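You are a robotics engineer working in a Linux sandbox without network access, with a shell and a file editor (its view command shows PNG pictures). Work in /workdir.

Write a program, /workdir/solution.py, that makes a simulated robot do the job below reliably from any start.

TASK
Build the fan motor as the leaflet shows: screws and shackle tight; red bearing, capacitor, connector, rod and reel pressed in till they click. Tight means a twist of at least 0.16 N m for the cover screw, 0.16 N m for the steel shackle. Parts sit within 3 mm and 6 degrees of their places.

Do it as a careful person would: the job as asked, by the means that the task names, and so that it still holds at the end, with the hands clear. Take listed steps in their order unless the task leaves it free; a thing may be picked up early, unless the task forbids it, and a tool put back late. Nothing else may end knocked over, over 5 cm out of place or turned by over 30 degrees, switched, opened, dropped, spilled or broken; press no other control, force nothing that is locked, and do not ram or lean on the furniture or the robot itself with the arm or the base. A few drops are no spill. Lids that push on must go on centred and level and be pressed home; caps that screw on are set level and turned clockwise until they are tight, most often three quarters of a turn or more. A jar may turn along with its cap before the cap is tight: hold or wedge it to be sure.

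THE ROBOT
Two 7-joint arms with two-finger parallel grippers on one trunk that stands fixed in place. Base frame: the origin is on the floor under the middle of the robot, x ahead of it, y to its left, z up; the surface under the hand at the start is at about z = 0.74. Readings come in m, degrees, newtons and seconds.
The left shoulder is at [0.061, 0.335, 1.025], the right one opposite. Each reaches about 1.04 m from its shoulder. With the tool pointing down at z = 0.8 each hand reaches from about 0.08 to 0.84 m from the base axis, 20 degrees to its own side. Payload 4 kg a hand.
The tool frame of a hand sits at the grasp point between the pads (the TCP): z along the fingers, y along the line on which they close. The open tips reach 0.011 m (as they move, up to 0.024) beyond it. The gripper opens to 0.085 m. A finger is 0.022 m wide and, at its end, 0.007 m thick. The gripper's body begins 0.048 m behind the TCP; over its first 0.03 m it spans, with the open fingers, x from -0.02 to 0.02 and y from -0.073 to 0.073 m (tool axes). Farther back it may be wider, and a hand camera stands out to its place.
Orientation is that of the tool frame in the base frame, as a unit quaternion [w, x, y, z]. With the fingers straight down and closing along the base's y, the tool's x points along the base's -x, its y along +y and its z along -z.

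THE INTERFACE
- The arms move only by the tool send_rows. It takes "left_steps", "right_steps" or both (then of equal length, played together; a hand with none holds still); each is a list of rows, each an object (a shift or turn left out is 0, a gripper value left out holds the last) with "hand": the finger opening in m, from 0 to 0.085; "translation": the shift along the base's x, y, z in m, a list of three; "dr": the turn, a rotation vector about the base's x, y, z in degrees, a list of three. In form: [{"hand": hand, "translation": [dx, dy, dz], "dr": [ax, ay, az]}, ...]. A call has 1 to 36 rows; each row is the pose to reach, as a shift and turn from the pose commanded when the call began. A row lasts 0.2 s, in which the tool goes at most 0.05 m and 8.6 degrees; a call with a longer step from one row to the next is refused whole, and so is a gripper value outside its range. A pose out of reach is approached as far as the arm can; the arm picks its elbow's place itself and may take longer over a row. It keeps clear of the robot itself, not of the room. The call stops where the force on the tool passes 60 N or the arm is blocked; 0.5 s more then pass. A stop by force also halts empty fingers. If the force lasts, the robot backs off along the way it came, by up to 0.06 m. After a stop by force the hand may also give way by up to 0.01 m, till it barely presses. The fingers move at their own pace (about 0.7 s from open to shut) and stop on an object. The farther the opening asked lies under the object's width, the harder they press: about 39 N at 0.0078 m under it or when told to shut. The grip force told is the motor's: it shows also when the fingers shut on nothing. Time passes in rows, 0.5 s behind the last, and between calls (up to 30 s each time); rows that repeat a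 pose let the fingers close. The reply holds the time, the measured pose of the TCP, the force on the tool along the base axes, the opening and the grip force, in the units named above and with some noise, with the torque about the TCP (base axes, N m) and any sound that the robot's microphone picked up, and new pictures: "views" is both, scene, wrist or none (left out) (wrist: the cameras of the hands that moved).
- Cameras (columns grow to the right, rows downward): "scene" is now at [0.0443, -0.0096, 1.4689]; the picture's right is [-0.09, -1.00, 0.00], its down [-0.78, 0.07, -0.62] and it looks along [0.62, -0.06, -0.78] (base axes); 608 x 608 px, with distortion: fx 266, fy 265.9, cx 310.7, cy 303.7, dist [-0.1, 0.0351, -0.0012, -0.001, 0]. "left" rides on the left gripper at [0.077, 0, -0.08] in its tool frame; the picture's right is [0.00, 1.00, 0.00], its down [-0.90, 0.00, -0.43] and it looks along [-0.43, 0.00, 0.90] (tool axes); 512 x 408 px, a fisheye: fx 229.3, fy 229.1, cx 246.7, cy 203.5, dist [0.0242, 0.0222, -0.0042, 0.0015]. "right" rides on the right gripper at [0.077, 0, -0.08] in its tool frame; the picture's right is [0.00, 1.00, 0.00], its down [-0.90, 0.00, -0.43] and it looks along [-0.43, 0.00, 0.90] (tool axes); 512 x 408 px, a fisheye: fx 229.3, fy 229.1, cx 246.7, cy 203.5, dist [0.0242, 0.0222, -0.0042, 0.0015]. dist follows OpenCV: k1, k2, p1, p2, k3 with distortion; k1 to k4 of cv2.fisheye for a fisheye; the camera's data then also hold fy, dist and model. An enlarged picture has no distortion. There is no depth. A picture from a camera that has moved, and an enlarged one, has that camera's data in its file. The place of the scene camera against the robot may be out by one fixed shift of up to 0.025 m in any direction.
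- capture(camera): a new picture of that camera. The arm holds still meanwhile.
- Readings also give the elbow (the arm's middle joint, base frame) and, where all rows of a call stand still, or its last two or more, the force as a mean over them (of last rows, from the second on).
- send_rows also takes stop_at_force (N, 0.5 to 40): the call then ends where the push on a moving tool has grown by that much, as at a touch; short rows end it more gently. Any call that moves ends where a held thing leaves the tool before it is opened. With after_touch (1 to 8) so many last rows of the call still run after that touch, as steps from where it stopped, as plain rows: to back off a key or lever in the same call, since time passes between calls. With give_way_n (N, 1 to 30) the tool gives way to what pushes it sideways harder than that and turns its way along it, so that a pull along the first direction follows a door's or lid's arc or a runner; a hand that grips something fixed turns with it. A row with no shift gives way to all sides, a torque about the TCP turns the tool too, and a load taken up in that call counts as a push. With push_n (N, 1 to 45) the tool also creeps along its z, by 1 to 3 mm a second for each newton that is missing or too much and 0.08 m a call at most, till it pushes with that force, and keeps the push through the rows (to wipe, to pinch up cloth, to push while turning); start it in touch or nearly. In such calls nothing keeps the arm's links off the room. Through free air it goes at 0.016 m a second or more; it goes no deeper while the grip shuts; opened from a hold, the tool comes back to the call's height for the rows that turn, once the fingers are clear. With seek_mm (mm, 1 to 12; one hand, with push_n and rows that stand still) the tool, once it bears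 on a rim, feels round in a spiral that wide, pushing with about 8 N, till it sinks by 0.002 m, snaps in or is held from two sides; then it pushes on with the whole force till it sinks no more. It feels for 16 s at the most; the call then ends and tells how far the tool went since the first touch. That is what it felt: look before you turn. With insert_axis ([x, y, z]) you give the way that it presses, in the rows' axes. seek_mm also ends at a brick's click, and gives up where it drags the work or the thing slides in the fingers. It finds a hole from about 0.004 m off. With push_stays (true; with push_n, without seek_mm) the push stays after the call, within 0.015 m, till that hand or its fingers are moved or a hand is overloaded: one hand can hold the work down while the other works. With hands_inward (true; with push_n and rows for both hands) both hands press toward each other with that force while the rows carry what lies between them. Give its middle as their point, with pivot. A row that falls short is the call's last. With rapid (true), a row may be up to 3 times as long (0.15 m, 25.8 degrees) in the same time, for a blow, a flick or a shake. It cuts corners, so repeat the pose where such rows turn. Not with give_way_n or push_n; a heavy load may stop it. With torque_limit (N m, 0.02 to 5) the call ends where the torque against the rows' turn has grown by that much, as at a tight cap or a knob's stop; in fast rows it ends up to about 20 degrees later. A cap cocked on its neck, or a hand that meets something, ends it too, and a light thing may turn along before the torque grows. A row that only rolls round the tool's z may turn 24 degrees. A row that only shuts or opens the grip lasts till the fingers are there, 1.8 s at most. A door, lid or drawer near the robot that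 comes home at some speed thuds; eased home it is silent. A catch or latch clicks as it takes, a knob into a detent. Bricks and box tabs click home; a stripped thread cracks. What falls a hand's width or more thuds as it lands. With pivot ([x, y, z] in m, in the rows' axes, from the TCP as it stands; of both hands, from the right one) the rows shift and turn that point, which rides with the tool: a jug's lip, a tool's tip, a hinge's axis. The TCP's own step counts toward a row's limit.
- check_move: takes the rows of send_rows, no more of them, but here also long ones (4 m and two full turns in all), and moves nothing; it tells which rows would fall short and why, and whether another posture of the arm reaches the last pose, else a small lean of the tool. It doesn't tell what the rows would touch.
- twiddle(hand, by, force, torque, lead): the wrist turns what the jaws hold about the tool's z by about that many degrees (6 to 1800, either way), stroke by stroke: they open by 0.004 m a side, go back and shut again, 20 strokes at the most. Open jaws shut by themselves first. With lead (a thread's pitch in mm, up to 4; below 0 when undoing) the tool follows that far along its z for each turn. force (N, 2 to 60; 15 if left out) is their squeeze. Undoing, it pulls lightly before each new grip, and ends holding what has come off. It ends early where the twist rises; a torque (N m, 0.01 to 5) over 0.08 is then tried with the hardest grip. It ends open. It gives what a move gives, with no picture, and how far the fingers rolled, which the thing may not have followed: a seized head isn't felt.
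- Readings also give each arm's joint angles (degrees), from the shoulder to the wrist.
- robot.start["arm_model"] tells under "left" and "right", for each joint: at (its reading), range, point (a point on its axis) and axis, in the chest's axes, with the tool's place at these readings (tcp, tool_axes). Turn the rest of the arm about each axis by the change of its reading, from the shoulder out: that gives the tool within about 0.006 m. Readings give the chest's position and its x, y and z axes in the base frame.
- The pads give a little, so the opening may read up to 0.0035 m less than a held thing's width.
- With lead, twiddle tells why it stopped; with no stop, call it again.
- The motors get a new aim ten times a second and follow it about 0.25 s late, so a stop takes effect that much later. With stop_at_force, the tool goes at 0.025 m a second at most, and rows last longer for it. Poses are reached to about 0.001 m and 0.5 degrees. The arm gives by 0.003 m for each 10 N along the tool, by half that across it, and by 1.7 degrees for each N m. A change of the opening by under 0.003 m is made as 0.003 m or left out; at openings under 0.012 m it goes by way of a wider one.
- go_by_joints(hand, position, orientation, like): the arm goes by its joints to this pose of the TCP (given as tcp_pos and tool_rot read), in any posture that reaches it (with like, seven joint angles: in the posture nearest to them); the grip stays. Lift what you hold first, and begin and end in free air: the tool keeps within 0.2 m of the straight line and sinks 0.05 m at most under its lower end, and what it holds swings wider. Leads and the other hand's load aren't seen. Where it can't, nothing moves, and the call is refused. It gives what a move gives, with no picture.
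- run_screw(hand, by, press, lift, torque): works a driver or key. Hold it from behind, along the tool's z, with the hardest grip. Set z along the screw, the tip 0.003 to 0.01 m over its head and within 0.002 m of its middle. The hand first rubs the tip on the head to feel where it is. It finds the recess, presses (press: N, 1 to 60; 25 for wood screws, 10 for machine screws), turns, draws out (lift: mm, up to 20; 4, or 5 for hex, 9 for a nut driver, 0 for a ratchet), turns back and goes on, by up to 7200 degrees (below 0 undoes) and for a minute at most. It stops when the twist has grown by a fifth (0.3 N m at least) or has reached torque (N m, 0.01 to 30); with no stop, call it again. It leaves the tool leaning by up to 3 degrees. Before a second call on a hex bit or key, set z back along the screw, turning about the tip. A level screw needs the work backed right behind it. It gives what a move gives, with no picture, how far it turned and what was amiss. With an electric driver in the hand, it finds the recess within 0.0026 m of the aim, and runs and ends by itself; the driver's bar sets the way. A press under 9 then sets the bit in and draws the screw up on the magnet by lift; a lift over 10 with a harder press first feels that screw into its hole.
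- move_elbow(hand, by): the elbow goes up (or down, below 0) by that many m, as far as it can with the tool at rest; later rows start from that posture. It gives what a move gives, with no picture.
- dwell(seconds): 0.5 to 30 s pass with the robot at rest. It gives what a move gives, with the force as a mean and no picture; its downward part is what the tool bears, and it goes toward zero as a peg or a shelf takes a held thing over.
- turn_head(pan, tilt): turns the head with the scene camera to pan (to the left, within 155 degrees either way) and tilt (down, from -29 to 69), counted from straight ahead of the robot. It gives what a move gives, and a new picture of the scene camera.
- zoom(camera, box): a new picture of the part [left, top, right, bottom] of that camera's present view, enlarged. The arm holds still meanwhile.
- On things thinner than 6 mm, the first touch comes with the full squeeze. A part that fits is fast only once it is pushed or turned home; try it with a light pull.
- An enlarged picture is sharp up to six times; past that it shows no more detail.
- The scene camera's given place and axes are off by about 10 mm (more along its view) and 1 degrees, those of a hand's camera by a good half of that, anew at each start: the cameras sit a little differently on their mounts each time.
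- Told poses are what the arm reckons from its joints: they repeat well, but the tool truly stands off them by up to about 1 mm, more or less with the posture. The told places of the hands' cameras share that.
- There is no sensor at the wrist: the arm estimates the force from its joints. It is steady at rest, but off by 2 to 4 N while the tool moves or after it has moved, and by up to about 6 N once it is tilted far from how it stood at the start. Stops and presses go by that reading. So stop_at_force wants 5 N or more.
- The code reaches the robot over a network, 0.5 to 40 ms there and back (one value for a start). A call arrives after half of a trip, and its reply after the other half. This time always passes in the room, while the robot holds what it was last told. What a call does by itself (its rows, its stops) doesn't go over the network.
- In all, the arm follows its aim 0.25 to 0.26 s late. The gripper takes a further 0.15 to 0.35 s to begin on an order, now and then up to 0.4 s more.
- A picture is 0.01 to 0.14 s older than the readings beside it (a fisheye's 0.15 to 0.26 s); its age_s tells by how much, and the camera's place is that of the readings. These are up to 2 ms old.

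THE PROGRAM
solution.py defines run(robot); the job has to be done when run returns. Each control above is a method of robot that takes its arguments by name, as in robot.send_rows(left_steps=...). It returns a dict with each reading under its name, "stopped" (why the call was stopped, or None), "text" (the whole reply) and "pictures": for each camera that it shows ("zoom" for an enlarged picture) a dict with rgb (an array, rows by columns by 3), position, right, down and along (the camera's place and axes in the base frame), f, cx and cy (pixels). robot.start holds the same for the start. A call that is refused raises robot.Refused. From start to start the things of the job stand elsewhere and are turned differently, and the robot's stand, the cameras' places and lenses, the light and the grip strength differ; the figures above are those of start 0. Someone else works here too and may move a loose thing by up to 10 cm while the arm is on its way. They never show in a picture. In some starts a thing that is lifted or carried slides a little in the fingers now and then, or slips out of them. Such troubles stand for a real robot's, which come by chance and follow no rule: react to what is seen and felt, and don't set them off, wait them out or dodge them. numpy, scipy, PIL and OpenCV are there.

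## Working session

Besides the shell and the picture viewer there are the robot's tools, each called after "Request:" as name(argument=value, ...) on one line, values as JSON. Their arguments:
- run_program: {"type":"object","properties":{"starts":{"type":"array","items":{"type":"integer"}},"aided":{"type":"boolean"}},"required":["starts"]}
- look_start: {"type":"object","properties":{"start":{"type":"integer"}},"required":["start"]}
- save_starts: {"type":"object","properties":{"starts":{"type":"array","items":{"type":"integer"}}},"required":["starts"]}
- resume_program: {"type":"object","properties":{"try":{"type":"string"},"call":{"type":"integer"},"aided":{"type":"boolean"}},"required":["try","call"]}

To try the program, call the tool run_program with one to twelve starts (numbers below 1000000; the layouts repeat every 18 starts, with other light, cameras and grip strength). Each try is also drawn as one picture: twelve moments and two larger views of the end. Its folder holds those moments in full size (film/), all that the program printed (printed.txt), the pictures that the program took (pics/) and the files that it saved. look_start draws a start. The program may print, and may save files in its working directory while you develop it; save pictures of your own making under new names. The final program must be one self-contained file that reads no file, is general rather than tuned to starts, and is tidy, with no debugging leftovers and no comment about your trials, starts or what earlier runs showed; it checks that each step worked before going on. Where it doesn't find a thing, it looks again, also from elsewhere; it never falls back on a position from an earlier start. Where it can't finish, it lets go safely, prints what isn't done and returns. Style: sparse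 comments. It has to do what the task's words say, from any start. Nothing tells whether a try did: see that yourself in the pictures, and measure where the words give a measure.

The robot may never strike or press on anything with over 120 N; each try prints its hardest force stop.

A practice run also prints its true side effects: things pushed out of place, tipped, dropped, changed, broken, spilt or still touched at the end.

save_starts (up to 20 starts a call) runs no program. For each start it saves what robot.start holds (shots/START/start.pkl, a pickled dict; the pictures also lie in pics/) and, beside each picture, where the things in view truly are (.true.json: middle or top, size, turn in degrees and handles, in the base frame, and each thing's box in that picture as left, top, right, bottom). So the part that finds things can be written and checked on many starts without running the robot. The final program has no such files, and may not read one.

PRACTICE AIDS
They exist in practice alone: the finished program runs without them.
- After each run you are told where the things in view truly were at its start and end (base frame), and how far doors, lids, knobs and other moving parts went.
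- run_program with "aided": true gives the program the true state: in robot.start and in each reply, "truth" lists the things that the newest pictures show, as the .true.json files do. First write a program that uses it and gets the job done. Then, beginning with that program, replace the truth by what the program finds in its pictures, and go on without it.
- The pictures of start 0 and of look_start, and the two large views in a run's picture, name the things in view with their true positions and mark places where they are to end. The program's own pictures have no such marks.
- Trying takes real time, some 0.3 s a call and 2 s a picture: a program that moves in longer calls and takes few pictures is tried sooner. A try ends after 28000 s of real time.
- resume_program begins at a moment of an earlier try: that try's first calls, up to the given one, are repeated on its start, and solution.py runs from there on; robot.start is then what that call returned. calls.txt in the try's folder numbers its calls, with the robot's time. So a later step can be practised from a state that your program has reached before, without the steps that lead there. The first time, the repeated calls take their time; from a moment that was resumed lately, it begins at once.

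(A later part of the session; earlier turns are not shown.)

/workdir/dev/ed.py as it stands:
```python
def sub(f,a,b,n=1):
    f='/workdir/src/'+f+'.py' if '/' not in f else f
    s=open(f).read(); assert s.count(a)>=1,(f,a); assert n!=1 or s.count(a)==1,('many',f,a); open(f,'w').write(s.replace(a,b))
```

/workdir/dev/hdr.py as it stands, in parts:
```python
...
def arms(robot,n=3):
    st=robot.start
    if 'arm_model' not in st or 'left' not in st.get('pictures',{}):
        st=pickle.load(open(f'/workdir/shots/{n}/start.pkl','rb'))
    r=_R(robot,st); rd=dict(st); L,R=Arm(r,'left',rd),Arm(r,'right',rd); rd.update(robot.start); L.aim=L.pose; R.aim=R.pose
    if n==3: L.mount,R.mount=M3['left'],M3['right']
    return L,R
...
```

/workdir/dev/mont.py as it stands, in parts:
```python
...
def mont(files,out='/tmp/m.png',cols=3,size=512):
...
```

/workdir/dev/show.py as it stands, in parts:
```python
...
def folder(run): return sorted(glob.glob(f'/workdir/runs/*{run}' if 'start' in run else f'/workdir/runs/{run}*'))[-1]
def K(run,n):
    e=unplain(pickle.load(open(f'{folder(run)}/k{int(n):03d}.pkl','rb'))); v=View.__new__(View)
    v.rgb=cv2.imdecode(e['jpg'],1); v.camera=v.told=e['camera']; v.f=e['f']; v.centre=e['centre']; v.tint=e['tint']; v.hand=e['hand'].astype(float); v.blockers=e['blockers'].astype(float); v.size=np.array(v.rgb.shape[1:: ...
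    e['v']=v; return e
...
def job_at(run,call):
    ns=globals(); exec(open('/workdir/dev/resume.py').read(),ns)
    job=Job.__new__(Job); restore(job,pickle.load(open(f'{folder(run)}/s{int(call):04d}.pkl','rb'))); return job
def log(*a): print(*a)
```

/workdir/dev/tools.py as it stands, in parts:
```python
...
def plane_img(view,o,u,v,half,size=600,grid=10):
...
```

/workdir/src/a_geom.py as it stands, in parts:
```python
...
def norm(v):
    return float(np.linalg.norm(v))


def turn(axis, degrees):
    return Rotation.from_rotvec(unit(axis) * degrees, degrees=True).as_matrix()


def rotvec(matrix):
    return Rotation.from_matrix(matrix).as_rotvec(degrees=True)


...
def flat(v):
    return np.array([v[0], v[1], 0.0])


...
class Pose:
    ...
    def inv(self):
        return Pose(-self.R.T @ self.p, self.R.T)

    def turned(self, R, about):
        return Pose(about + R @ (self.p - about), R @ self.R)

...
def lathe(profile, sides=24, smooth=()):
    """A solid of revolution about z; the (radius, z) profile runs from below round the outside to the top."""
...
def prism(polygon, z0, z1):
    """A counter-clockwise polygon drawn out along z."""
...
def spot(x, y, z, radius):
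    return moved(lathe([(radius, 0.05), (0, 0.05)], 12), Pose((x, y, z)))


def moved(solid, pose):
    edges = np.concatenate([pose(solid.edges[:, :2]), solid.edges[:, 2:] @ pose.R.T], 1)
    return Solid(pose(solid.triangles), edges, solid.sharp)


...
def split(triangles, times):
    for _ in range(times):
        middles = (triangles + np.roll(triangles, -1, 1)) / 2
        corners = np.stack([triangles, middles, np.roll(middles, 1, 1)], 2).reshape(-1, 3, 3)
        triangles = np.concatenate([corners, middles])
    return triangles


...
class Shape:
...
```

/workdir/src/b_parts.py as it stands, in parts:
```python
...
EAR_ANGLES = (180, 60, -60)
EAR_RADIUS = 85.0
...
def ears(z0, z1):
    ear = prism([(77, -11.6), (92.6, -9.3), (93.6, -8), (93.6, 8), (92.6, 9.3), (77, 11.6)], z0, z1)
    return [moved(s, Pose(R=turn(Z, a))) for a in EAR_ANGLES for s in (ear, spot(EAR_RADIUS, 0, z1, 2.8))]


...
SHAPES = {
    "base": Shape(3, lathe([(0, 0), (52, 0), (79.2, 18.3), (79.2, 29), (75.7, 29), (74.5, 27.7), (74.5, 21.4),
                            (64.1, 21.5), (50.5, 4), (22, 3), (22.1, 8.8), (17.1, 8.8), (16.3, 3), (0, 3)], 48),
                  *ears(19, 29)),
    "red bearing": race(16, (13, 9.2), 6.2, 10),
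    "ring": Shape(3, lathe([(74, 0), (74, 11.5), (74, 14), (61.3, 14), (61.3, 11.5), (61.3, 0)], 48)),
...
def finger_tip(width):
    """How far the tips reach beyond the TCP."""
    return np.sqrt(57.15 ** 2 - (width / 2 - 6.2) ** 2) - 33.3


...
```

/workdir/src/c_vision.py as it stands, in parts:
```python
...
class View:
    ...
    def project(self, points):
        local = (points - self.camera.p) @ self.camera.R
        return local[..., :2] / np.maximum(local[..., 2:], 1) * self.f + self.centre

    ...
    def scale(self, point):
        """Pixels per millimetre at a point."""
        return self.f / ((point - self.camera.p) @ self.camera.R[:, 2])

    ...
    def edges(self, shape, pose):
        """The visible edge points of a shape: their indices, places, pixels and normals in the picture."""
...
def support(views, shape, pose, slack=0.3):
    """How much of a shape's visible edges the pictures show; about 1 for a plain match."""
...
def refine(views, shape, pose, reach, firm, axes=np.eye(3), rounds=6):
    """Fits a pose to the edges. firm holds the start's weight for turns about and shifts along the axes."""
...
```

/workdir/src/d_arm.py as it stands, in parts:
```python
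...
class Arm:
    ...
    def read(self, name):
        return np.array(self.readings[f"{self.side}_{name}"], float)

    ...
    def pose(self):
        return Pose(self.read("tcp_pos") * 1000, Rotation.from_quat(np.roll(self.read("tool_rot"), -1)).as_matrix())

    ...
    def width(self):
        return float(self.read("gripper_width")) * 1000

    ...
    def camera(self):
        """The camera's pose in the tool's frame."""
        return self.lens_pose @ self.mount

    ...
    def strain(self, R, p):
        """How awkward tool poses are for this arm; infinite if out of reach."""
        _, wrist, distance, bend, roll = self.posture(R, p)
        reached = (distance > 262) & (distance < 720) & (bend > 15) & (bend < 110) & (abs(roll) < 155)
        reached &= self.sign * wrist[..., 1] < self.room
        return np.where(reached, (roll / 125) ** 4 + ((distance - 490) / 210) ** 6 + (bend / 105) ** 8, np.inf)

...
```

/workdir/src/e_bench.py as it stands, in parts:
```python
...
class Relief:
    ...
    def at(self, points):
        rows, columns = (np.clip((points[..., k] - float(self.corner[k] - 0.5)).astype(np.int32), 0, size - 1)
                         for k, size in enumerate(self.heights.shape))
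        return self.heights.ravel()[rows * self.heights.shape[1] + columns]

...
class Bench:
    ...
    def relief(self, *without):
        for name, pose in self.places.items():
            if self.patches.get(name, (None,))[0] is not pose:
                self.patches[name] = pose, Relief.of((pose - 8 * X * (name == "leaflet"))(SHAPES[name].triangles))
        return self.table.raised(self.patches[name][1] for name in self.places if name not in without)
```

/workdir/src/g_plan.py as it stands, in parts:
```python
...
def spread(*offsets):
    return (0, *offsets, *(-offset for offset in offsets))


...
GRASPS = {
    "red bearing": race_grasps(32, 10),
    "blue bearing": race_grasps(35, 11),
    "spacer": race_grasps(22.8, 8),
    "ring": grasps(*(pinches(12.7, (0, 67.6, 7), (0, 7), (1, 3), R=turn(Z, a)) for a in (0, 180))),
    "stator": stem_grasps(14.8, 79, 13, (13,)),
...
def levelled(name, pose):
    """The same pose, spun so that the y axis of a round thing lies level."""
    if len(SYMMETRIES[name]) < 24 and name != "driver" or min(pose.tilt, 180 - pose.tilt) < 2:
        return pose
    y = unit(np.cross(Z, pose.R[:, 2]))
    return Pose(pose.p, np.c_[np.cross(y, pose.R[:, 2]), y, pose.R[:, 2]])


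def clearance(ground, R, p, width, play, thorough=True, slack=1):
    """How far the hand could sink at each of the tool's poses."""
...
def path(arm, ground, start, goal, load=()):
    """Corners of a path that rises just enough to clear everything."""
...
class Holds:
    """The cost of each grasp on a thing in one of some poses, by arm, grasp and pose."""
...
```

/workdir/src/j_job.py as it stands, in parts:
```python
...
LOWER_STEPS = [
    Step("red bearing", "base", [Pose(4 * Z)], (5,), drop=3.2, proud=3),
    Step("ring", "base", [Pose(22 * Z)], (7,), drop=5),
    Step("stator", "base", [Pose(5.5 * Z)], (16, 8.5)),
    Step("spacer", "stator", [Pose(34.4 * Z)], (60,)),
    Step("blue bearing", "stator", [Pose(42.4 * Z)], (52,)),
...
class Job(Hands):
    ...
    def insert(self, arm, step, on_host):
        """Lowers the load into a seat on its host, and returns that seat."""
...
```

```bash
cd /workdir; cat > /tmp/p2.py <<'E'
import sys; sys.path.insert(0,'/workdir/dev')
from show import *
for run,call,name in (('031_start2',339,'screw 1'),('031_start7',437,'screw 3')):
    job=job_at(run,call); step=[s for s in LOWER_STEPS if s.name==name][0]
    c=job.places[name](SHAPES[name].middle); print(c)
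    for n,q in job.places.items():
        if norm(flat(q(SHAPES[n].middle)-c))<120: print('  ',n,q(SHAPES[n].middle),q.R[:,2])
    g=job.bench.relief(name)
    print((g.at(c+np.mgrid[-40:41:5,-40:41:5,0:1].transpose(1,2,3,0)[:,:,0])-740).round().astype(int))
E
OMP_NUM_THREADS=1 python3 /tmp/p2.py
```

```text
[ 417.79 -175.82  757.15]
   driver [ 335.78 -178.62  767.28] [0.02 1.   0.05]
   connector [385.17 -94.24 759.61] [-0.04 -1.    0.  ]
   reel [ 391.26 -241.57  769.88] [ 1.   -0.01 -0.  ]
   screw 1 [ 417.79 -175.82  757.15] [-0.32 -0.93  0.18]
[[13 13 13 13 13 13 13 13 13 13 13 13 13 13 13 13 13]
 [13 13 13 13 13 13 13 13 13 13 13 13 13 13 13 13 13]
 [13 13 13 13 21 21 21 21 21 21 21 21 21 21 21 21 21]
 [13 13 13 13 21 21 21 21 21 21 21 21 21 21 21 21 21]
 [13 13 13 13 21 21 21 21 21 21 21 21 21 21 21 21 21]
 [13 13 13 13 13 13 13 13 13 13 13 13 13 13 13 13 13]
 [13 13 13 13 13 13 13 13 13 13 13 13 13 13 13 13 13]
 [13 13 13 13 13 13 13 13 13 13 13 13 13 13 13 13 13]
 [13 13 13 13 13 13 13 13 13 13 13 13 13 13 13 13 13]
 [13 13 13 13 13 13 13 13 13 13 13 13 13 13 13 13 13]
 [13 13 13 13 13 13 13 13 13 13 13 13 13 13 13 13 13]
 [13 13 13 13 13 13 13 13 13 13 13 13 13 13 13 13 13]
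 [13 13 13 13 13 13 13 13 13 13 13 13 13 13 13 13 13]
 [13 13 13 13 13 13 13 13 13 13 13 13 13 13 13 13 13]
 [13 13 13 13 13 13 13 13 13 13 13 13 13 13 13 13 13]
 [13 13 13 13 13 13 13 13 13 13 13 13 13 13 13 13 13]
 [13 13 13 13 13 13 13 13 13 13 13 13 13 13 13 13 13]]
[ 297.47 -361.06  744.39]
   shackle [ 396.09 -344.1   774.84] [ 0. -0.  1.]
   screw 3 [ 297.47 -361.06  744.39] [ 0.27 -0.95  0.18]
[[ 0  0  0  0  0  0  0  0  0  0  0  0  0  0  0  0  0]
 [ 0  0  0  0  0  0  0  0  0  0  0  0  0  0  0  0  0]
 [ 0  0  0  0  0  0  0  0  0  0  0  0  0  0  0  0  0]
 [ 0  0  0  0  0  0  0  0  0  0  0  0  0  0  0  0  0]
 [ 0  0  0  0  0  0  0  0  0  0  0  0  0  0  0  0  0]
 [ 0  0  0  0  0  0  0  0  0  0  0  0  0  0  0  0  0]
 [ 0  0  0  0  0  0  0  0  0  0  0  0  0  0  0  0  0]
 [ 0  0  0  0  0  0  0  0  0  0  0  0  0  0  0  0  0]
 [ 0  0  0  0  0  0  0  0  0  0  0  0  0  0  0  0  0]
 [ 0  0  0  0  0  0  0  0  0  0  0  0  0  0  0  0  0]
 [ 0  0  0  0  0  0  0  0  0  0  0  0  0  0  0  0  0]
 [ 0  0  0  0  0 12 12 12 12 12 12 12 12 12 12 12 12]
 [ 0  0  0  0  0 12 12 12 12 12 12 12 12 12 12 12 12]
 [ 0  0  0  0  0 12 12 12 12 12 12 12 12 12 12 12 12]
 [ 0  0  0  0  0 12 12 12 12 12 12 12 12 12 12 12 12]
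 [ 0  0  0  0  0 12 12 12 12 12 12 12 12 12 12 12 12]
 [ 0  0  0  0  0 12 12 12 22 22 23 23 23 24 24 24 24]]
```

```bash
cd /workdir; cat > /tmp/p2.py <<'E'
import sys; sys.path.insert(0,'/workdir/dev')
from show import *
for run,call,name in (('031_start2',339,'screw 1'),('031_start7',437,'screw 3')):
    job=job_at(run,call); g=job.bench.relief(name); pose=levelled(name,job.places[name])
    H=Holds(job.arms,name,[pose],g,True,watched=True); T=GRASPS[name]
    st=np.array([a.strain(H.R,H.p) for a in job.arms]); print(len(H.R),np.isfinite(st).sum(1),np.linalg.det(pose.R))
    ok=np.flatnonzero((H.R[:,2,2]<-.999)&(T.width[H.grasp]==9))
    for i in ok[:8]: print(H.p[i],H.R[i][:,0],st[:,i],clearance(g,H.R[i],H.p[i],9,3,False),clearance(g,H.R[i],H.p[i],9,3,True),H.cost[:,i])
E
OMP_NUM_THREADS=1 python3 /tmp/p2.py
```

```text
15024 [ 9089 10365] 0.9999999999999959
[ 416.7  -179.04  779.61] [ 0.32  0.95 -0.  ] [1.13 0.03] [-5.28] [-5.33] [inf inf]
[ 416.7  -179.04  779.01] [ 0.32  0.95 -0.  ] [1.13 0.03] [-5.88] [-5.93] [inf inf]
[ 416.7  -179.05  778.41] [ 0.32  0.95 -0.  ] [1.13 0.03] [-6.48] [-6.53] [inf inf]
[ 416.7  -179.05  777.81] [ 0.32  0.95 -0.  ] [1.13 0.03] [-7.08] [-7.13] [inf inf]
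[ 416.7  -179.05  777.21] [ 0.32  0.95 -0.  ] [1.13 0.03] [-7.68] [-7.73] [inf inf]
[ 416.7  -179.05  776.61] [ 0.32  0.95 -0.  ] [1.13 0.03] [-8.28] [-8.33] [inf inf]
[ 417.34 -177.15  779.6 ] [ 0.32  0.95 -0.  ] [1.12 0.03] [-5.29] [-5.32] [inf inf]
[ 417.34 -177.15  779.  ] [ 0.32  0.95 -0.  ] [1.12 0.03] [-5.89] [-5.92] [inf inf]
15024 [5819 5395] 0.999999999999998
[ 298.38 -364.25  766.86] [-0.27  0.96 -0.01] [inf inf] [-9.17] [-9.34] [inf inf]
[ 298.38 -364.25  766.26] [-0.27  0.96 -0.01] [inf inf] [-9.77] [-9.94] [inf inf]
[ 298.38 -364.26  765.66] [-0.27  0.96 -0.01] [inf inf] [-10.37] [-10.54] [inf inf]
[ 298.38 -364.26  765.06] [-0.27  0.96 -0.01] [inf inf] [-10.97] [-11.14] [inf inf]
[ 298.38 -364.27  764.46] [-0.27  0.96 -0.01] [inf inf] [-11.57] [-11.74] [inf inf]
[ 298.38 -364.27  763.86] [-0.27  0.96 -0.01] [inf inf] [-12.17] [-12.34] [inf inf]
[ 297.83 -362.32  766.85] [-0.27  0.96 -0.01] [inf inf] [-9.19] [-9.33] [inf inf]
[ 297.83 -362.33  766.25] [-0.27  0.96 -0.01] [inf inf] [-9.79] [-9.93] [inf inf]
```

```bash
cd /workdir; cat > /tmp/v2.py <<'E'
import sys; sys.path.insert(0,'/workdir/dev')
from show import *
ims=[]
for run,n in (('031_start3',83),('031_start3',98),('031_start3',113),('031_start3',121),('031_start10',77),('031_start7',71)):
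    e=K(run,n); v=e['v']; cov=e['items'][0][1]
    ear=min((cov@Pose(R=turn(Z,a))@Pose((85,0,4)) for a in EAR_ANGLES),key=lambda q:norm(v.project(q.p)-v.size/2))
    out=[]
    for r in (2.6,2.8,3.0,3.2,3.4,3.6):
        S=Shape(.4,lathe([(r,0.0),(0,0.0)],24)); f=refine([v],S,ear,1.2,(1e3,1e3,1e3,0,0,1e3)); out.append((round(support([v],S,f,.15),2),r,f))
    b=max(out,key=lambda o:o[0]); print(e['tag'],[o[0] for o in out],ear.inv()(b[2].p))
    ims.append(plane_img(v,b[2].p,ear.R[:,0],ear.R[:,1],16,520,4))
mont(ims,cols=3,size=520)
E
OMP_NUM_THREADS=1 python3 /tmp/v2.py
```

```text
host [np.float64(0.34), np.float64(0.35), np.float64(0.38), np.float64(0.57), np.float64(0.46), np.float64(0.26)] [ 0.3  -0.06  0.  ]
host [np.float64(0.25), np.float64(0.29), np.float64(0.54), np.float64(0.53), np.float64(0.32), np.float64(0.26)] [ 1.04 -0.71  0.  ]
host [np.float64(0.22), np.float64(0.3), np.float64(0.4), np.float64(0.66), np.float64(0.38), np.float64(0.32)] [ 0.67 -0.07  0.  ]
host [np.float64(0.25), np.float64(0.26), np.float64(0.39), np.float64(0.51), np.float64(0.47), np.float64(0.3)] [0.48 0.22 0.  ]
host [np.float64(0.36), np.float64(0.39), np.float64(0.4), np.float64(0.42), np.float64(0.55), np.float64(0.27)] [ 0.28 -0.03 -0.  ]
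motor [np.float64(0.82), np.float64(0.81), np.float64(0.67), np.float64(0.53), np.float64(0.43), np.float64(0.36)] [ 0.12 -0.22  0.  ]
```

View /tmp/m.png

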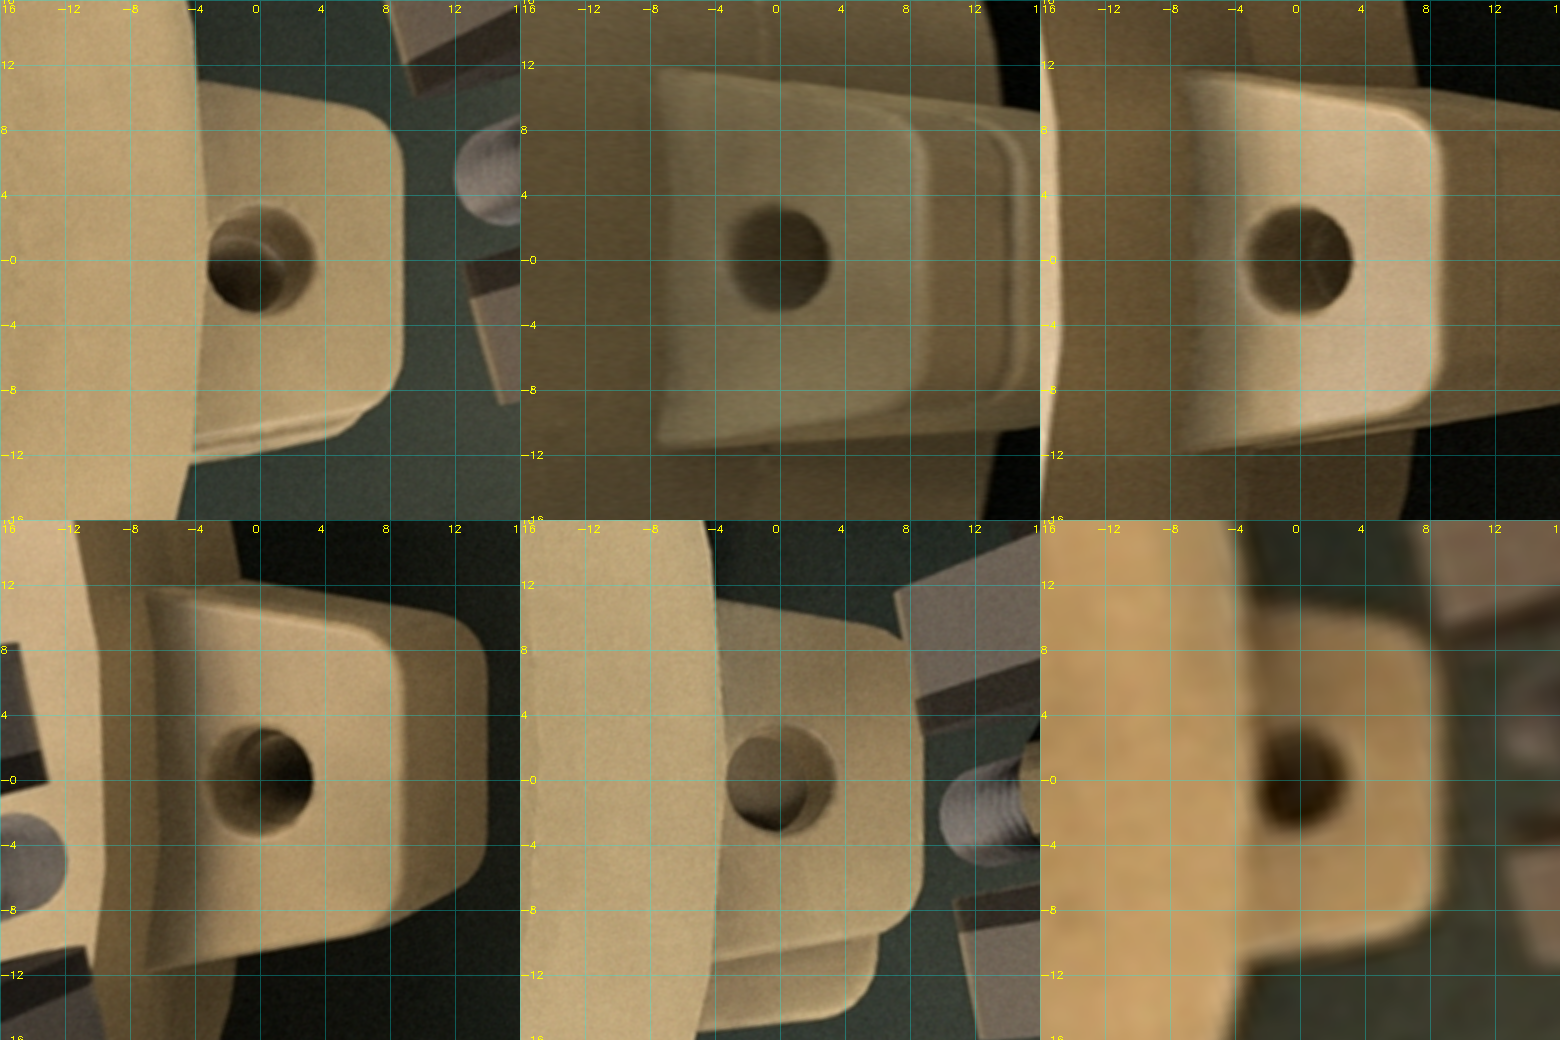

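```bash
cd /workdir; cat > /tmp/e1.py <<'E'
import sys; sys.path.insert(0,'/workdir/dev')
from ed import sub
sub('b_parts','''def ears(z0, z1):
    ear = prism([(77, -11.6), (92.6, -9.3), (93.6, -8), (93.6, 8), (92.6, 9.3), (77, 11.6)], z0, z1)
    return [moved(s, Pose(R=turn(Z, a))) for a in EAR_ANGLES for s in (ear, spot(EAR_RADIUS, 0, z1, 2.8))]
''','''def ears(z0, z1, hole):
    side = [(77.5, -11.7), (91, -9.45), (92.6, -8.7), (93.6, -7.4), (93.9, -6)]
    ear = prism(side + [(x, -y) for x, y in side[::-1]], z0, z1)
    return [moved(s, Pose(R=turn(Z, a))) for a in EAR_ANGLES for s in (ear, spot(EAR_RADIUS, 0, z1, hole, 24))]
''')
sub('b_parts','*ears(19, 29))','*ears(19, 29, 2.8))')
sub('b_parts','*ears(0, 4), ','*ears(0, 4, 3.25), ')
sub('a_geom','''def spot(x, y, z, radius):
    return moved(lathe([(radius, 0.05), (0, 0.05)], 12), Pose((x, y, z)))''','''def spot(x, y, z, radius, sides=12):
    return moved(lathe([(radius, 0.05), (0, 0.05)], sides), Pose((x, y, z)))''')
sub('c_vision','''def refine(views, shape, pose, reach, firm, axes=np.eye(3), rounds=6):
    """Fits a pose to the edges. firm holds the start's weight for turns about and shifts along the axes."""
    start, units, both = pose, np.repeat([shape.radius ** 2, 1], 3), np.kron(np.eye(2), axes)
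''','''def refine(views, shape, pose, reach, firm, axes=np.eye(3), rounds=6, prior=None, pivot=None):
    """Fits a pose to the edges. firm holds the prior's weight for turns about and shifts along the axes."""
    prior, pivot = prior or pose, shape.middle if pivot is None else pivot
    units, both = np.repeat([shape.radius ** 2, 1], 3), np.kron(np.eye(2), axes)
''')
sub('c_vision','''        middle = pose(shape.middle)
        found = [match_edges''','''        middle = pose(pivot)
        found = [match_edges''')
sub('c_vision','rotvec(pose.R @ start.R.T)), middle - start(shape.middle)]','rotvec(pose.R @ prior.R.T)), middle - prior(pivot)]')
sub('i_hands','''IN_HAND = (0.3, 0.005, 0.3, 0, 0.5, 0.1)

''','''

def fit_held(view, name, expected, tool, width, search):
    """The pose of a thing between the pads, where it may have turned a little and sunk."""
    shape, pads = SHAPES[name], tool((finger_tip(width) - 4) * Z)
    apt = np.array([4 if name == "ring" else 1.2, 1.5 if name in ("stator", "rod") else 5, 4, 0.7, 0.4, 3])
    firm, pivot = 0.25 / (apt * np.repeat([np.radians(shape.radius), 1], 3)) ** 2, expected.inv()(pads)

    def merit(pose, slack):
        change = np.r_[rotvec(pose.R @ expected.R.T) @ tool.R, (pose(pivot) - pads) @ tool.R]
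        return support([view], shape, pose, slack) - 0.02 * np.log1p((change / apt) ** 2).sum()

    starts = [expected]
    if search:
        turns = [np.eye(3)] + [turn(tool.R[:, k], a * apt[k]) for k in range(3) for a in spread(0.6, 1.2, 2, 3)[1:]]
        slid = [expected.turned(R, pads) - down * Z for R in turns for down in (0, 2, 4.5, 7, 10)]
        starts += sorted(slid, key=lambda pose: -merit(pose, 1))[:4]
    fits = [refine([view], shape, pose, 1.5 if search else 0.6, firm, tool.R, 7, expected, pivot) for pose in starts]
    return max(fits, key=lambda pose: merit(pose, 0.3))

''')
E
python3 /tmp/e1.py; cat > /tmp/g1.py <<'E'
import sys; sys.path.insert(0,'/workdir/dev')
from show import *
import re
ref=job_at('031_start3',101).arms
for run in sys.argv[1:]:
    L=open(folder(run)+'/log.txt').read().splitlines()
    for i,l in enumerate(L):
        if '  plan ' in '  '+l.split(' ',3)[-1][:6]: side=0 if ' left ' in l else 1
        if '  gauge ' in l:
            k=int(l.split()[2][1:])+1; e=K(run,k); name,old=e['items'][0]
            arm=ref[side]
            if run.startswith('031'): arm=job_at(run,sorted(glob.glob(folder(run)+'/s0*.pkl'))[0][-8:-4]).arms[side]
            tool=e['v'].camera@arm.camera.inv(); S=SHAPES[name]; w=float(l.split()[-1])
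            m=re.search(r'err \[(.*?)\] T t(\S+) y(\S+)',L[i+1]); err=np.array(m[1].split(),float)
            t=time.time(); f=fit_held(e['v'],name,e['before'],tool,w,True); t=time.time()-t
            c=(S.low+S.high)/2; sh=np.linalg.norm(e['v'].project(old(S.skin))-e['v'].project(e['before'](S.skin)),axis=1).mean()/e['v'].scale(old.p)
            used=old if sh>.3 else e['before']
            np.set_printoptions(precision=1)
            print(run[2:],k,name.ljust(12),'moved',tool.R.T@(f(c)-e['before'](c)),rotvec(tool.R.T@f.R@e['before'].R.T@tool.R),'err old',err,'new',err+f(c)-used(c),'tilt %.0f/%s'%(f.tilt,m[2]),'%.2f %.1fs'%(support([e['v']],S,f),t))
E
OMP_NUM_THREADS=1 python3 /tmp/g1.py 031_start3 031_start10 031_start2 031_start7 > /tmp/o1.txt 2>&1 & OMP_NUM_THREADS=1 python3 /tmp/g1.py 029_start3 029_start10 029_start2 029_start7 | grep -v "bearing\|spacer"; wait; cat /tmp/o1.txt
```

```text
9_start3 35 ring         moved [-0.2  0.1  6.6] [-3.9 -1.6 -0.1] err old [-1.4  1.9 -1.3] new [0.4 1.2 1.5] tilt 4/5 0.68 0.3s
9_start3 42 stator       moved [ 0.3 -0.3  0.2] [-0.1  0.2 -0.6] err old [0.1 0.2 0.2] new [0.1 0.2 0.2] tilt 0/0 0.54 0.3s
9_start3 65 cover        moved [ 0.3  0.3 -0. ] [-0.1 -0.  -0. ] err old [ 9.9 -6.6  1.3] new [ 9.9 -6.6  1.3] tilt 0/0 0.76 0.9s
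9_start3 73 screw 1      moved [-0.  -0.3  0.4] [ 0.   0.1 -0.5] err old [-0.5  0.1  1.5] new [-0.6 -0.1  1.2] tilt 1/1 0.46 0.2s
9_start3 79 screw 2      moved [ 0.1  0.6 -0.5] [-0.2  0.4  2.9] err old [-0.7  0.2  1.4] new [-0.7  0.3  1.5] tilt 78/80 0.38 0.3s
9_start3 92 screw 2      moved [ 0.  -0.1  0.6] [ 0.1 -0.3 -0.3] err old [-0.6 -0.2  1.3] new [-0.9 -0.1  0.8] tilt 78/79 0.43 0.2s
9_start3 100 screw 2      moved [-0.1  0.5  1.2] [-0.4 -1.4 -1.8] err old [-0.1  0.6 -0. ] new [ 0.9  1.2 -0.7] tilt 2/2 0.52 0.2s
9_start3 107 screw 3      moved [-0.1  0.1 -2.9] [-0.   1.3  0.2] err old [ 3.4 -5.  -8.4] new [ 0.2 -0.3 -1.1] tilt 78/70 0.22 0.3s
9_start3 115 screw 3      moved [-0.2  0.4 -1.3] [-0.2 -0.6 -1.8] err old [-0.2  0.7  0.7] new [ 0.5 -0.4  1.4] tilt 1/2 0.30 0.2s
9_start10 35 ring         moved [-0.4  0.   6.4] [-5.  -0.4 -0.3] err old [-0.2  0.2  5.7] new [-0.8 -1.4  1.2] tilt 5/5 0.69 0.4s
9_start10 42 stator       moved [ 0.   0.2 -0.3] [-0.   0.1  0.2] err old [-0.4 -0.7  0.9] new [-0.4 -0.7  0.9] tilt 0/0 0.58 0.4s
9_start10 65 cover        moved [0.1 0.3 0. ] [-0.1  0.1 -0.1] err old [11.  -7.3  0.9] new [11.  -7.3  0.9] tilt 0/0 0.75 0.9s
9_start10 73 screw 1      moved [-0.   0.1  0.1] [ 0.2 -0.2 -0.4] err old [-0.7 -0.8  1.4] new [-0.7 -0.9  1.3] tilt 1/3 0.44 0.2s
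9_start10 81 screw 2      moved [-0.  -0.2 -0.2] [ 0.1 -0.   0.9] err old [ 0.5 -0.3  1.3] new [ 0.4 -0.2  1.5] tilt 1/1 0.56 0.2s
9_start10 93 screw 3      moved [-0.1  0.  -0.2] [-0.  -0.1  0. ] err old [-0.2 -0.7 -8.8] new [-0.2 -0.6 -8.4] tilt 0/2 0.55 0.2s
9_start10 99 screw 3      moved [ 0.   0.1 -0.2] [ 0.  -0.7  0.5] err old [-0.   3.6  4.4] new [0.1 3.7 4.5] tilt 81/12 0.36 0.2s
9_start2 35 ring         moved [ 0.2 -0.2  3.1] [ 3.   0.6 -0.2] err old [-4.8 -2.2 -6.7] new [-2.6  0.4 -1.5] tilt 3/3 0.79 0.3s
9_start2 42 stator       moved [-0.1 -0.1  0.5] [-0.7 -0.   0.2] err old [-1.7  0.7  0.2] new [-1.7  0.7  0.2] tilt 1/1 0.70 0.4s
9_start2 65 cover        moved [ 0.   0.3 -0.2] [ 0.1  0.1 -0.1] err old [ 9.8 -5.9  0.1] new [ 9.8 -5.9  0.1] tilt 0/0 0.80 0.8s
9_start2 74 screw 1      moved [-0.1 -0.1  0.3] [ 0.1  0.1 -0.7] err old [-0.5  0.6 -4.7] new [-0.7  0.6 -5. ] tilt 5/5 0.50 0.2s
9_start2 82 screw 1      moved [ 0.  -0.4 -0.5] [-0.1 -0.3 -1.2] err old [-0.9  1.3 -0.3] new [-0.5  1.3  0.2] tilt 1/15 0.39 0.2s
9_start2 93 screw 1      moved [-0.2  0.5  0.9] [ 0.1 -1.   2.3] err old [0.1 0.1 2.9] new [-3.2  0.7 -0.5] tilt 9/16 0.35 0.2s
9_start2 96 screw 1      moved [ 0.  -0.3 -0.6] [ 0.1 -0.6 -1.1] err old [0.6 0.7 2.1] new [1.7 0.5 2.6] tilt 9/11 0.60 0.2s
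9_start7 35 ring         moved [-0.2 -1.1  7. ] [4.9 0.1 0.1] err old [-0.  -0.2 -4. ] new [ 1.   0.4 -0.9] tilt 4/5 0.84 0.3s
9_start7 42 stator       moved [-0.3 -0.1  0.1] [0.1 0.4 1. ] err old [ 0.7 -0.1 -0.4] new [ 0.7 -0.1 -0.4] tilt 0/0 0.61 0.4s
9_start7 65 cover        moved [0.  0.1 0. ] [-0.  0. -0.] err old [11.9 -6.3  0.9] new [11.9 -6.3  0.9] tilt 0/0 0.79 0.9s
9_start7 73 screw 1      moved [ 0.2 -0.3  0.2] [ 0.1 -1.   1.4] err old [ 1.3 -0.5  1.3] new [ 1.4 -0.6  1.3] tilt 1/3 0.42 0.2s
9_start7 81 screw 2      moved [-0.2  0.1 -0.1] [-0.  -0.5 -0.5] err old [ 2.1 -0.2  1.5] new [ 2.5 -0.2  1.7] tilt 1/3 0.45 0.2s
1_start3 32 red bearing  moved [-0.3 -0.1 -0. ] [-0.   0.1 -0.1] err old [-1.1  0.7  0.3] new [-1.   0.6  0.5] tilt 0/0 1.53 0.5s
1_start3 46 ring         moved [-0.  -0.2  3.4] [ 2.5  0.6 -0. ] err old [-2.4 -2.8 -6.6] new [ 0.   0.3 -0.6] tilt 2/3 0.61 0.3s
1_start3 53 stator       moved [-0.2 -0.1 -0.1] [-0.1  0.4 -1. ] err old [-0.2  0.6  0.1] new [-0.2  0.6  0.2] tilt 0/0 0.54 0.3s
1_start3 61 spacer       moved [ 0.1  0.4 -0.1] [0.  0.9 1.7] err old [-1.  -0.2 -0.2] new [-1.  -0.2 -0.2] tilt 2/1 0.82 0.3s
1_start3 69 blue bearing moved [ 0.1  0.2 -0.1] [-0.   0.2  0.6] err old [-0.5  0.3  0.3] new [-0.3  0.2  0.4] tilt 1/1 1.42 0.5s
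1_start3 76 cover        moved [-0.   0.  -0.1] [ 0.1  0.  -0.1] err old [10.3 -6.2  0.3] new [10.3 -6.2  0.4] tilt 0/1 0.77 0.9s
1_start3 84 screw 1      moved [-0.1  0.2 -0.3] [-0.2 -0.9  0.4] err old [-0.7  0.1 -0. ] new [-0.6  0.2  0.2] tilt 1/1 0.50 0.2s
1_start3 91 screw 2      moved [-0.1 -0.3 -0.1] [ 0.   1.  -1.4] err old [-1.1  0.3 -0. ] new [-1.1  0.3  0. ] tilt 77/80 0.43 0.2s
1_start3 99 screw 2      moved [ 0.1 -0.   0.2] [ 0.   0.5 -0.1] err old [ 0.9 -0.7  0.8] new [ 0.9 -0.7  0.6] tilt 1/3 0.32 0.2s
1_start3 106 screw 3      moved [ 0.1 -0.3  1.1] [ 0.  -0.5 -1.1] err old [-0.1 -0.5 -0.6] new [ 0.  -0.5 -1.7] tilt 79/79 0.26 0.2s
1_start3 114 screw 3      moved [-0.1  0.3 -1.3] [-0.1 -0.1 -1.5] err old [-4.4  6.2 -3.9] new [0.8 0.8 0.3] tilt 3/3 0.22 0.2s
1_start3 115 screw 3      moved [-0.1 -0.1 -0.2] [ 0.1 -0.3  0.3] err old [-3.8  6.3 -3.8] new [-3.9  6.  -3.7] tilt 2/3 0.44 0.2s
1_start3 122 screw 3      moved [0.1 0.3 0.7] [-0.3 -0.2  0.6] err old [-0.4  0.2  0.6] new [-0.8  0.6 -0.3] tilt 1/1 0.49 0.2s
1_start3 131 screw 3      moved [ 0.1  0.5 -0.5] [-0.5  0.9 -1.9] err old [-2.9  2.5 -1.8] new [-1.1  1.1 -0.3] tilt 3/4 0.45 0.2s
1_start10 32 red bearing  moved [-0.1  0.7 -0.2] [0.1 0.3 1.4] err old [-0.5 -0.4  0.9] new [-0.4 -0.4  1. ] tilt 0/0 1.39 0.5s
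1_start10 39 ring         moved [ 0.2 -0.1  1.5] [-0.2 -0.4 -0.2] err old [ 0.2 -0.8  0.7] new [-0.  -1.  -0.6] tilt 1/1 0.64 0.4s
1_start10 46 stator       moved [-0.2  0.3  0.1] [-0.4 -0.  -0.4] err old [-0.  -0.1  1.1] new [-0.  -0.1  1.1] tilt 1/0 0.61 0.4s
1_start10 54 spacer       moved [-0.1  0.7 -0.1] [-0.1 -0.5 -3. ] err old [-0.1 -0.5  0.4] new [-0.1 -0.5  0.4] tilt 1/1 0.91 0.3s
1_start10 62 blue bearing moved [-0.1 -0.1  0.2] [-0.1  0.1 -0.2] err old [-1.  -0.8  0.9] new [-1.  -0.7  0.7] tilt 1/1 1.38 0.5s
1_start10 69 cover        moved [0.6 0.5 2. ] [ 0.1  0.4 -3.8] err old [10.8 -6.   0.5] new [11.2 -5.7  0.5] tilt 0/0 0.75 0.9s
1_start10 78 screw 1      moved [ 0.1  0.1 -0.4] [0.1 1.  0.3] err old [-0.6 -0.6 -0.5] new [-0.5 -0.7 -0. ] tilt 1/2 0.49 0.2s
1_start10 86 screw 2      moved [-0.  -0.  -0.7] [ 0.  -0.1 -0.1] err old [-0.6 -0.9  1.1] new [-0.6 -0.6  1.5] tilt 1/0 0.55 0.2s
1_start10 93 screw 3      moved [0.1 0.1 0.6] [-0.  -0.1  0.4] err old [-0.4  0.2  0.3] new [-1.   0.2 -0.5] tilt 77/79 0.48 0.2s
1_start10 101 screw 3      moved [-0.3 -0.4 -0.8] [ 0.4 -1.7  1.2] err old [-0.4 -1.2  0.1] new [ 0.2 -0.   0.5] tilt 2/2 0.53 0.2s
1_start10 109 screw 3      moved [-0.4  0.  -0.9] [-0.  -2.9 -0. ] err old [-3.3 -2.7 -3.4] new [-2.6 -2.2 -2.4] tilt 2/2 0.48 0.2s
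1_start10 118 screw 3      moved [-0.1  0.1  0.1] [-0.  -0.9  0.6] err old [ 1.1 -3.3 -0.2] new [ 1.1 -3.1 -0.4] tilt 2/13 0.18 0.2s
1_start2 28 red bearing  moved [-0.3  0.1  0.1] [-0.2  0.2  0.3] err old [-1.4  1.1  1.5] new [-1.7  1.2  1.4] tilt 1/1 1.67 0.5s
1_start2 35 ring         moved [-0.4 -1.1  6.7] [5.9 0.9 0.4] err old [-1.4 -0.   7.6] new [-1.7  1.1  0.9] tilt 6/6 0.84 0.3s
1_start2 50 stator       moved [-0.1  0.2  0.4] [-0.3 -0.  -0.9] err old [-1.3  0.9  2. ] new [-1.3  0.9  2. ] tilt 0/0 0.68 0.4s
1_start2 58 spacer       moved [0.2 0.2 0.2] [0.1 0.6 0.8] err old [-1.4  1.3  1.3] new [-1.5  1.4  1.2] tilt 2/2 1.13 0.3s
1_start2 66 blue bearing moved [-0.   0.2  0.5] [ 0.   3.6 -0.7] err old [-1.4  0.   1. ] new [-1.4 -0.   1. ] tilt 4/4 1.52 0.5s
1_start2 73 cover        moved [-0.2  0.3  1.1] [ 0.3 -0.1 -4.7] err old [ 9.7 -5.4  0.5] new [10.3 -5.   0.5] tilt 0/1 0.81 0.9s
1_start7 28 red bearing  moved [-0.  -0.2 -0.2] [-0.  -0.1  0.8] err old [2.3 0.  0.3] new [ 2.3 -0.   0.4] tilt 0/0 1.47 0.5s
1_start7 35 ring         moved [0.1 0.2 3.4] [-1.9  0.1  0.1] err old [ 0.1  1.6 -4.6] new [ 1.  -0.2 -1.8] tilt 2/2 0.74 0.3s
1_start7 42 stator       moved [-0.8 -0.1  1. ] [-0.3 -1.6 -1.2] err old [ 1.8  0.  -1. ] new [ 1.8  0.  -1. ] tilt 1/0 0.54 0.4s
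1_start7 50 spacer       moved [ 0.1  0.  -0.2] [ 0.1  0.6 -0. ] err old [0.3 0.5 0.2] new [0.4 0.5 0.4] tilt 3/2 0.83 0.3s
1_start7 58 blue bearing moved [ 0.1  0.  -0.1] [-0.  -0.  -0.1] err old [ 1.5 -0.3 -0. ] new [ 1.5 -0.3  0.1] tilt 1/1 1.30 0.5s
1_start7 65 cover        moved [ 0.4 -0.  -0.2] [-0.1  0.1 -0.1] err old [12.  -5.7  0.9] new [12.3 -5.5  1.1] tilt 0/0 0.77 0.9s
1_start7 73 screw 1      moved [ 0.  -0.1 -0.2] [ 0.1 -0.3  0.2] err old [ 1.2 -0.3  0.6] new [ 1.2 -0.2  0.8] tilt 1/1 0.57 0.2s
1_start7 81 screw 2      moved [-0.   0.2 -0.5] [-0.   0.3 -0.6] err old [ 1.3 -0.3  0.7] new [ 1.4 -0.1  1. ] tilt 0/1 0.58 0.2s
```

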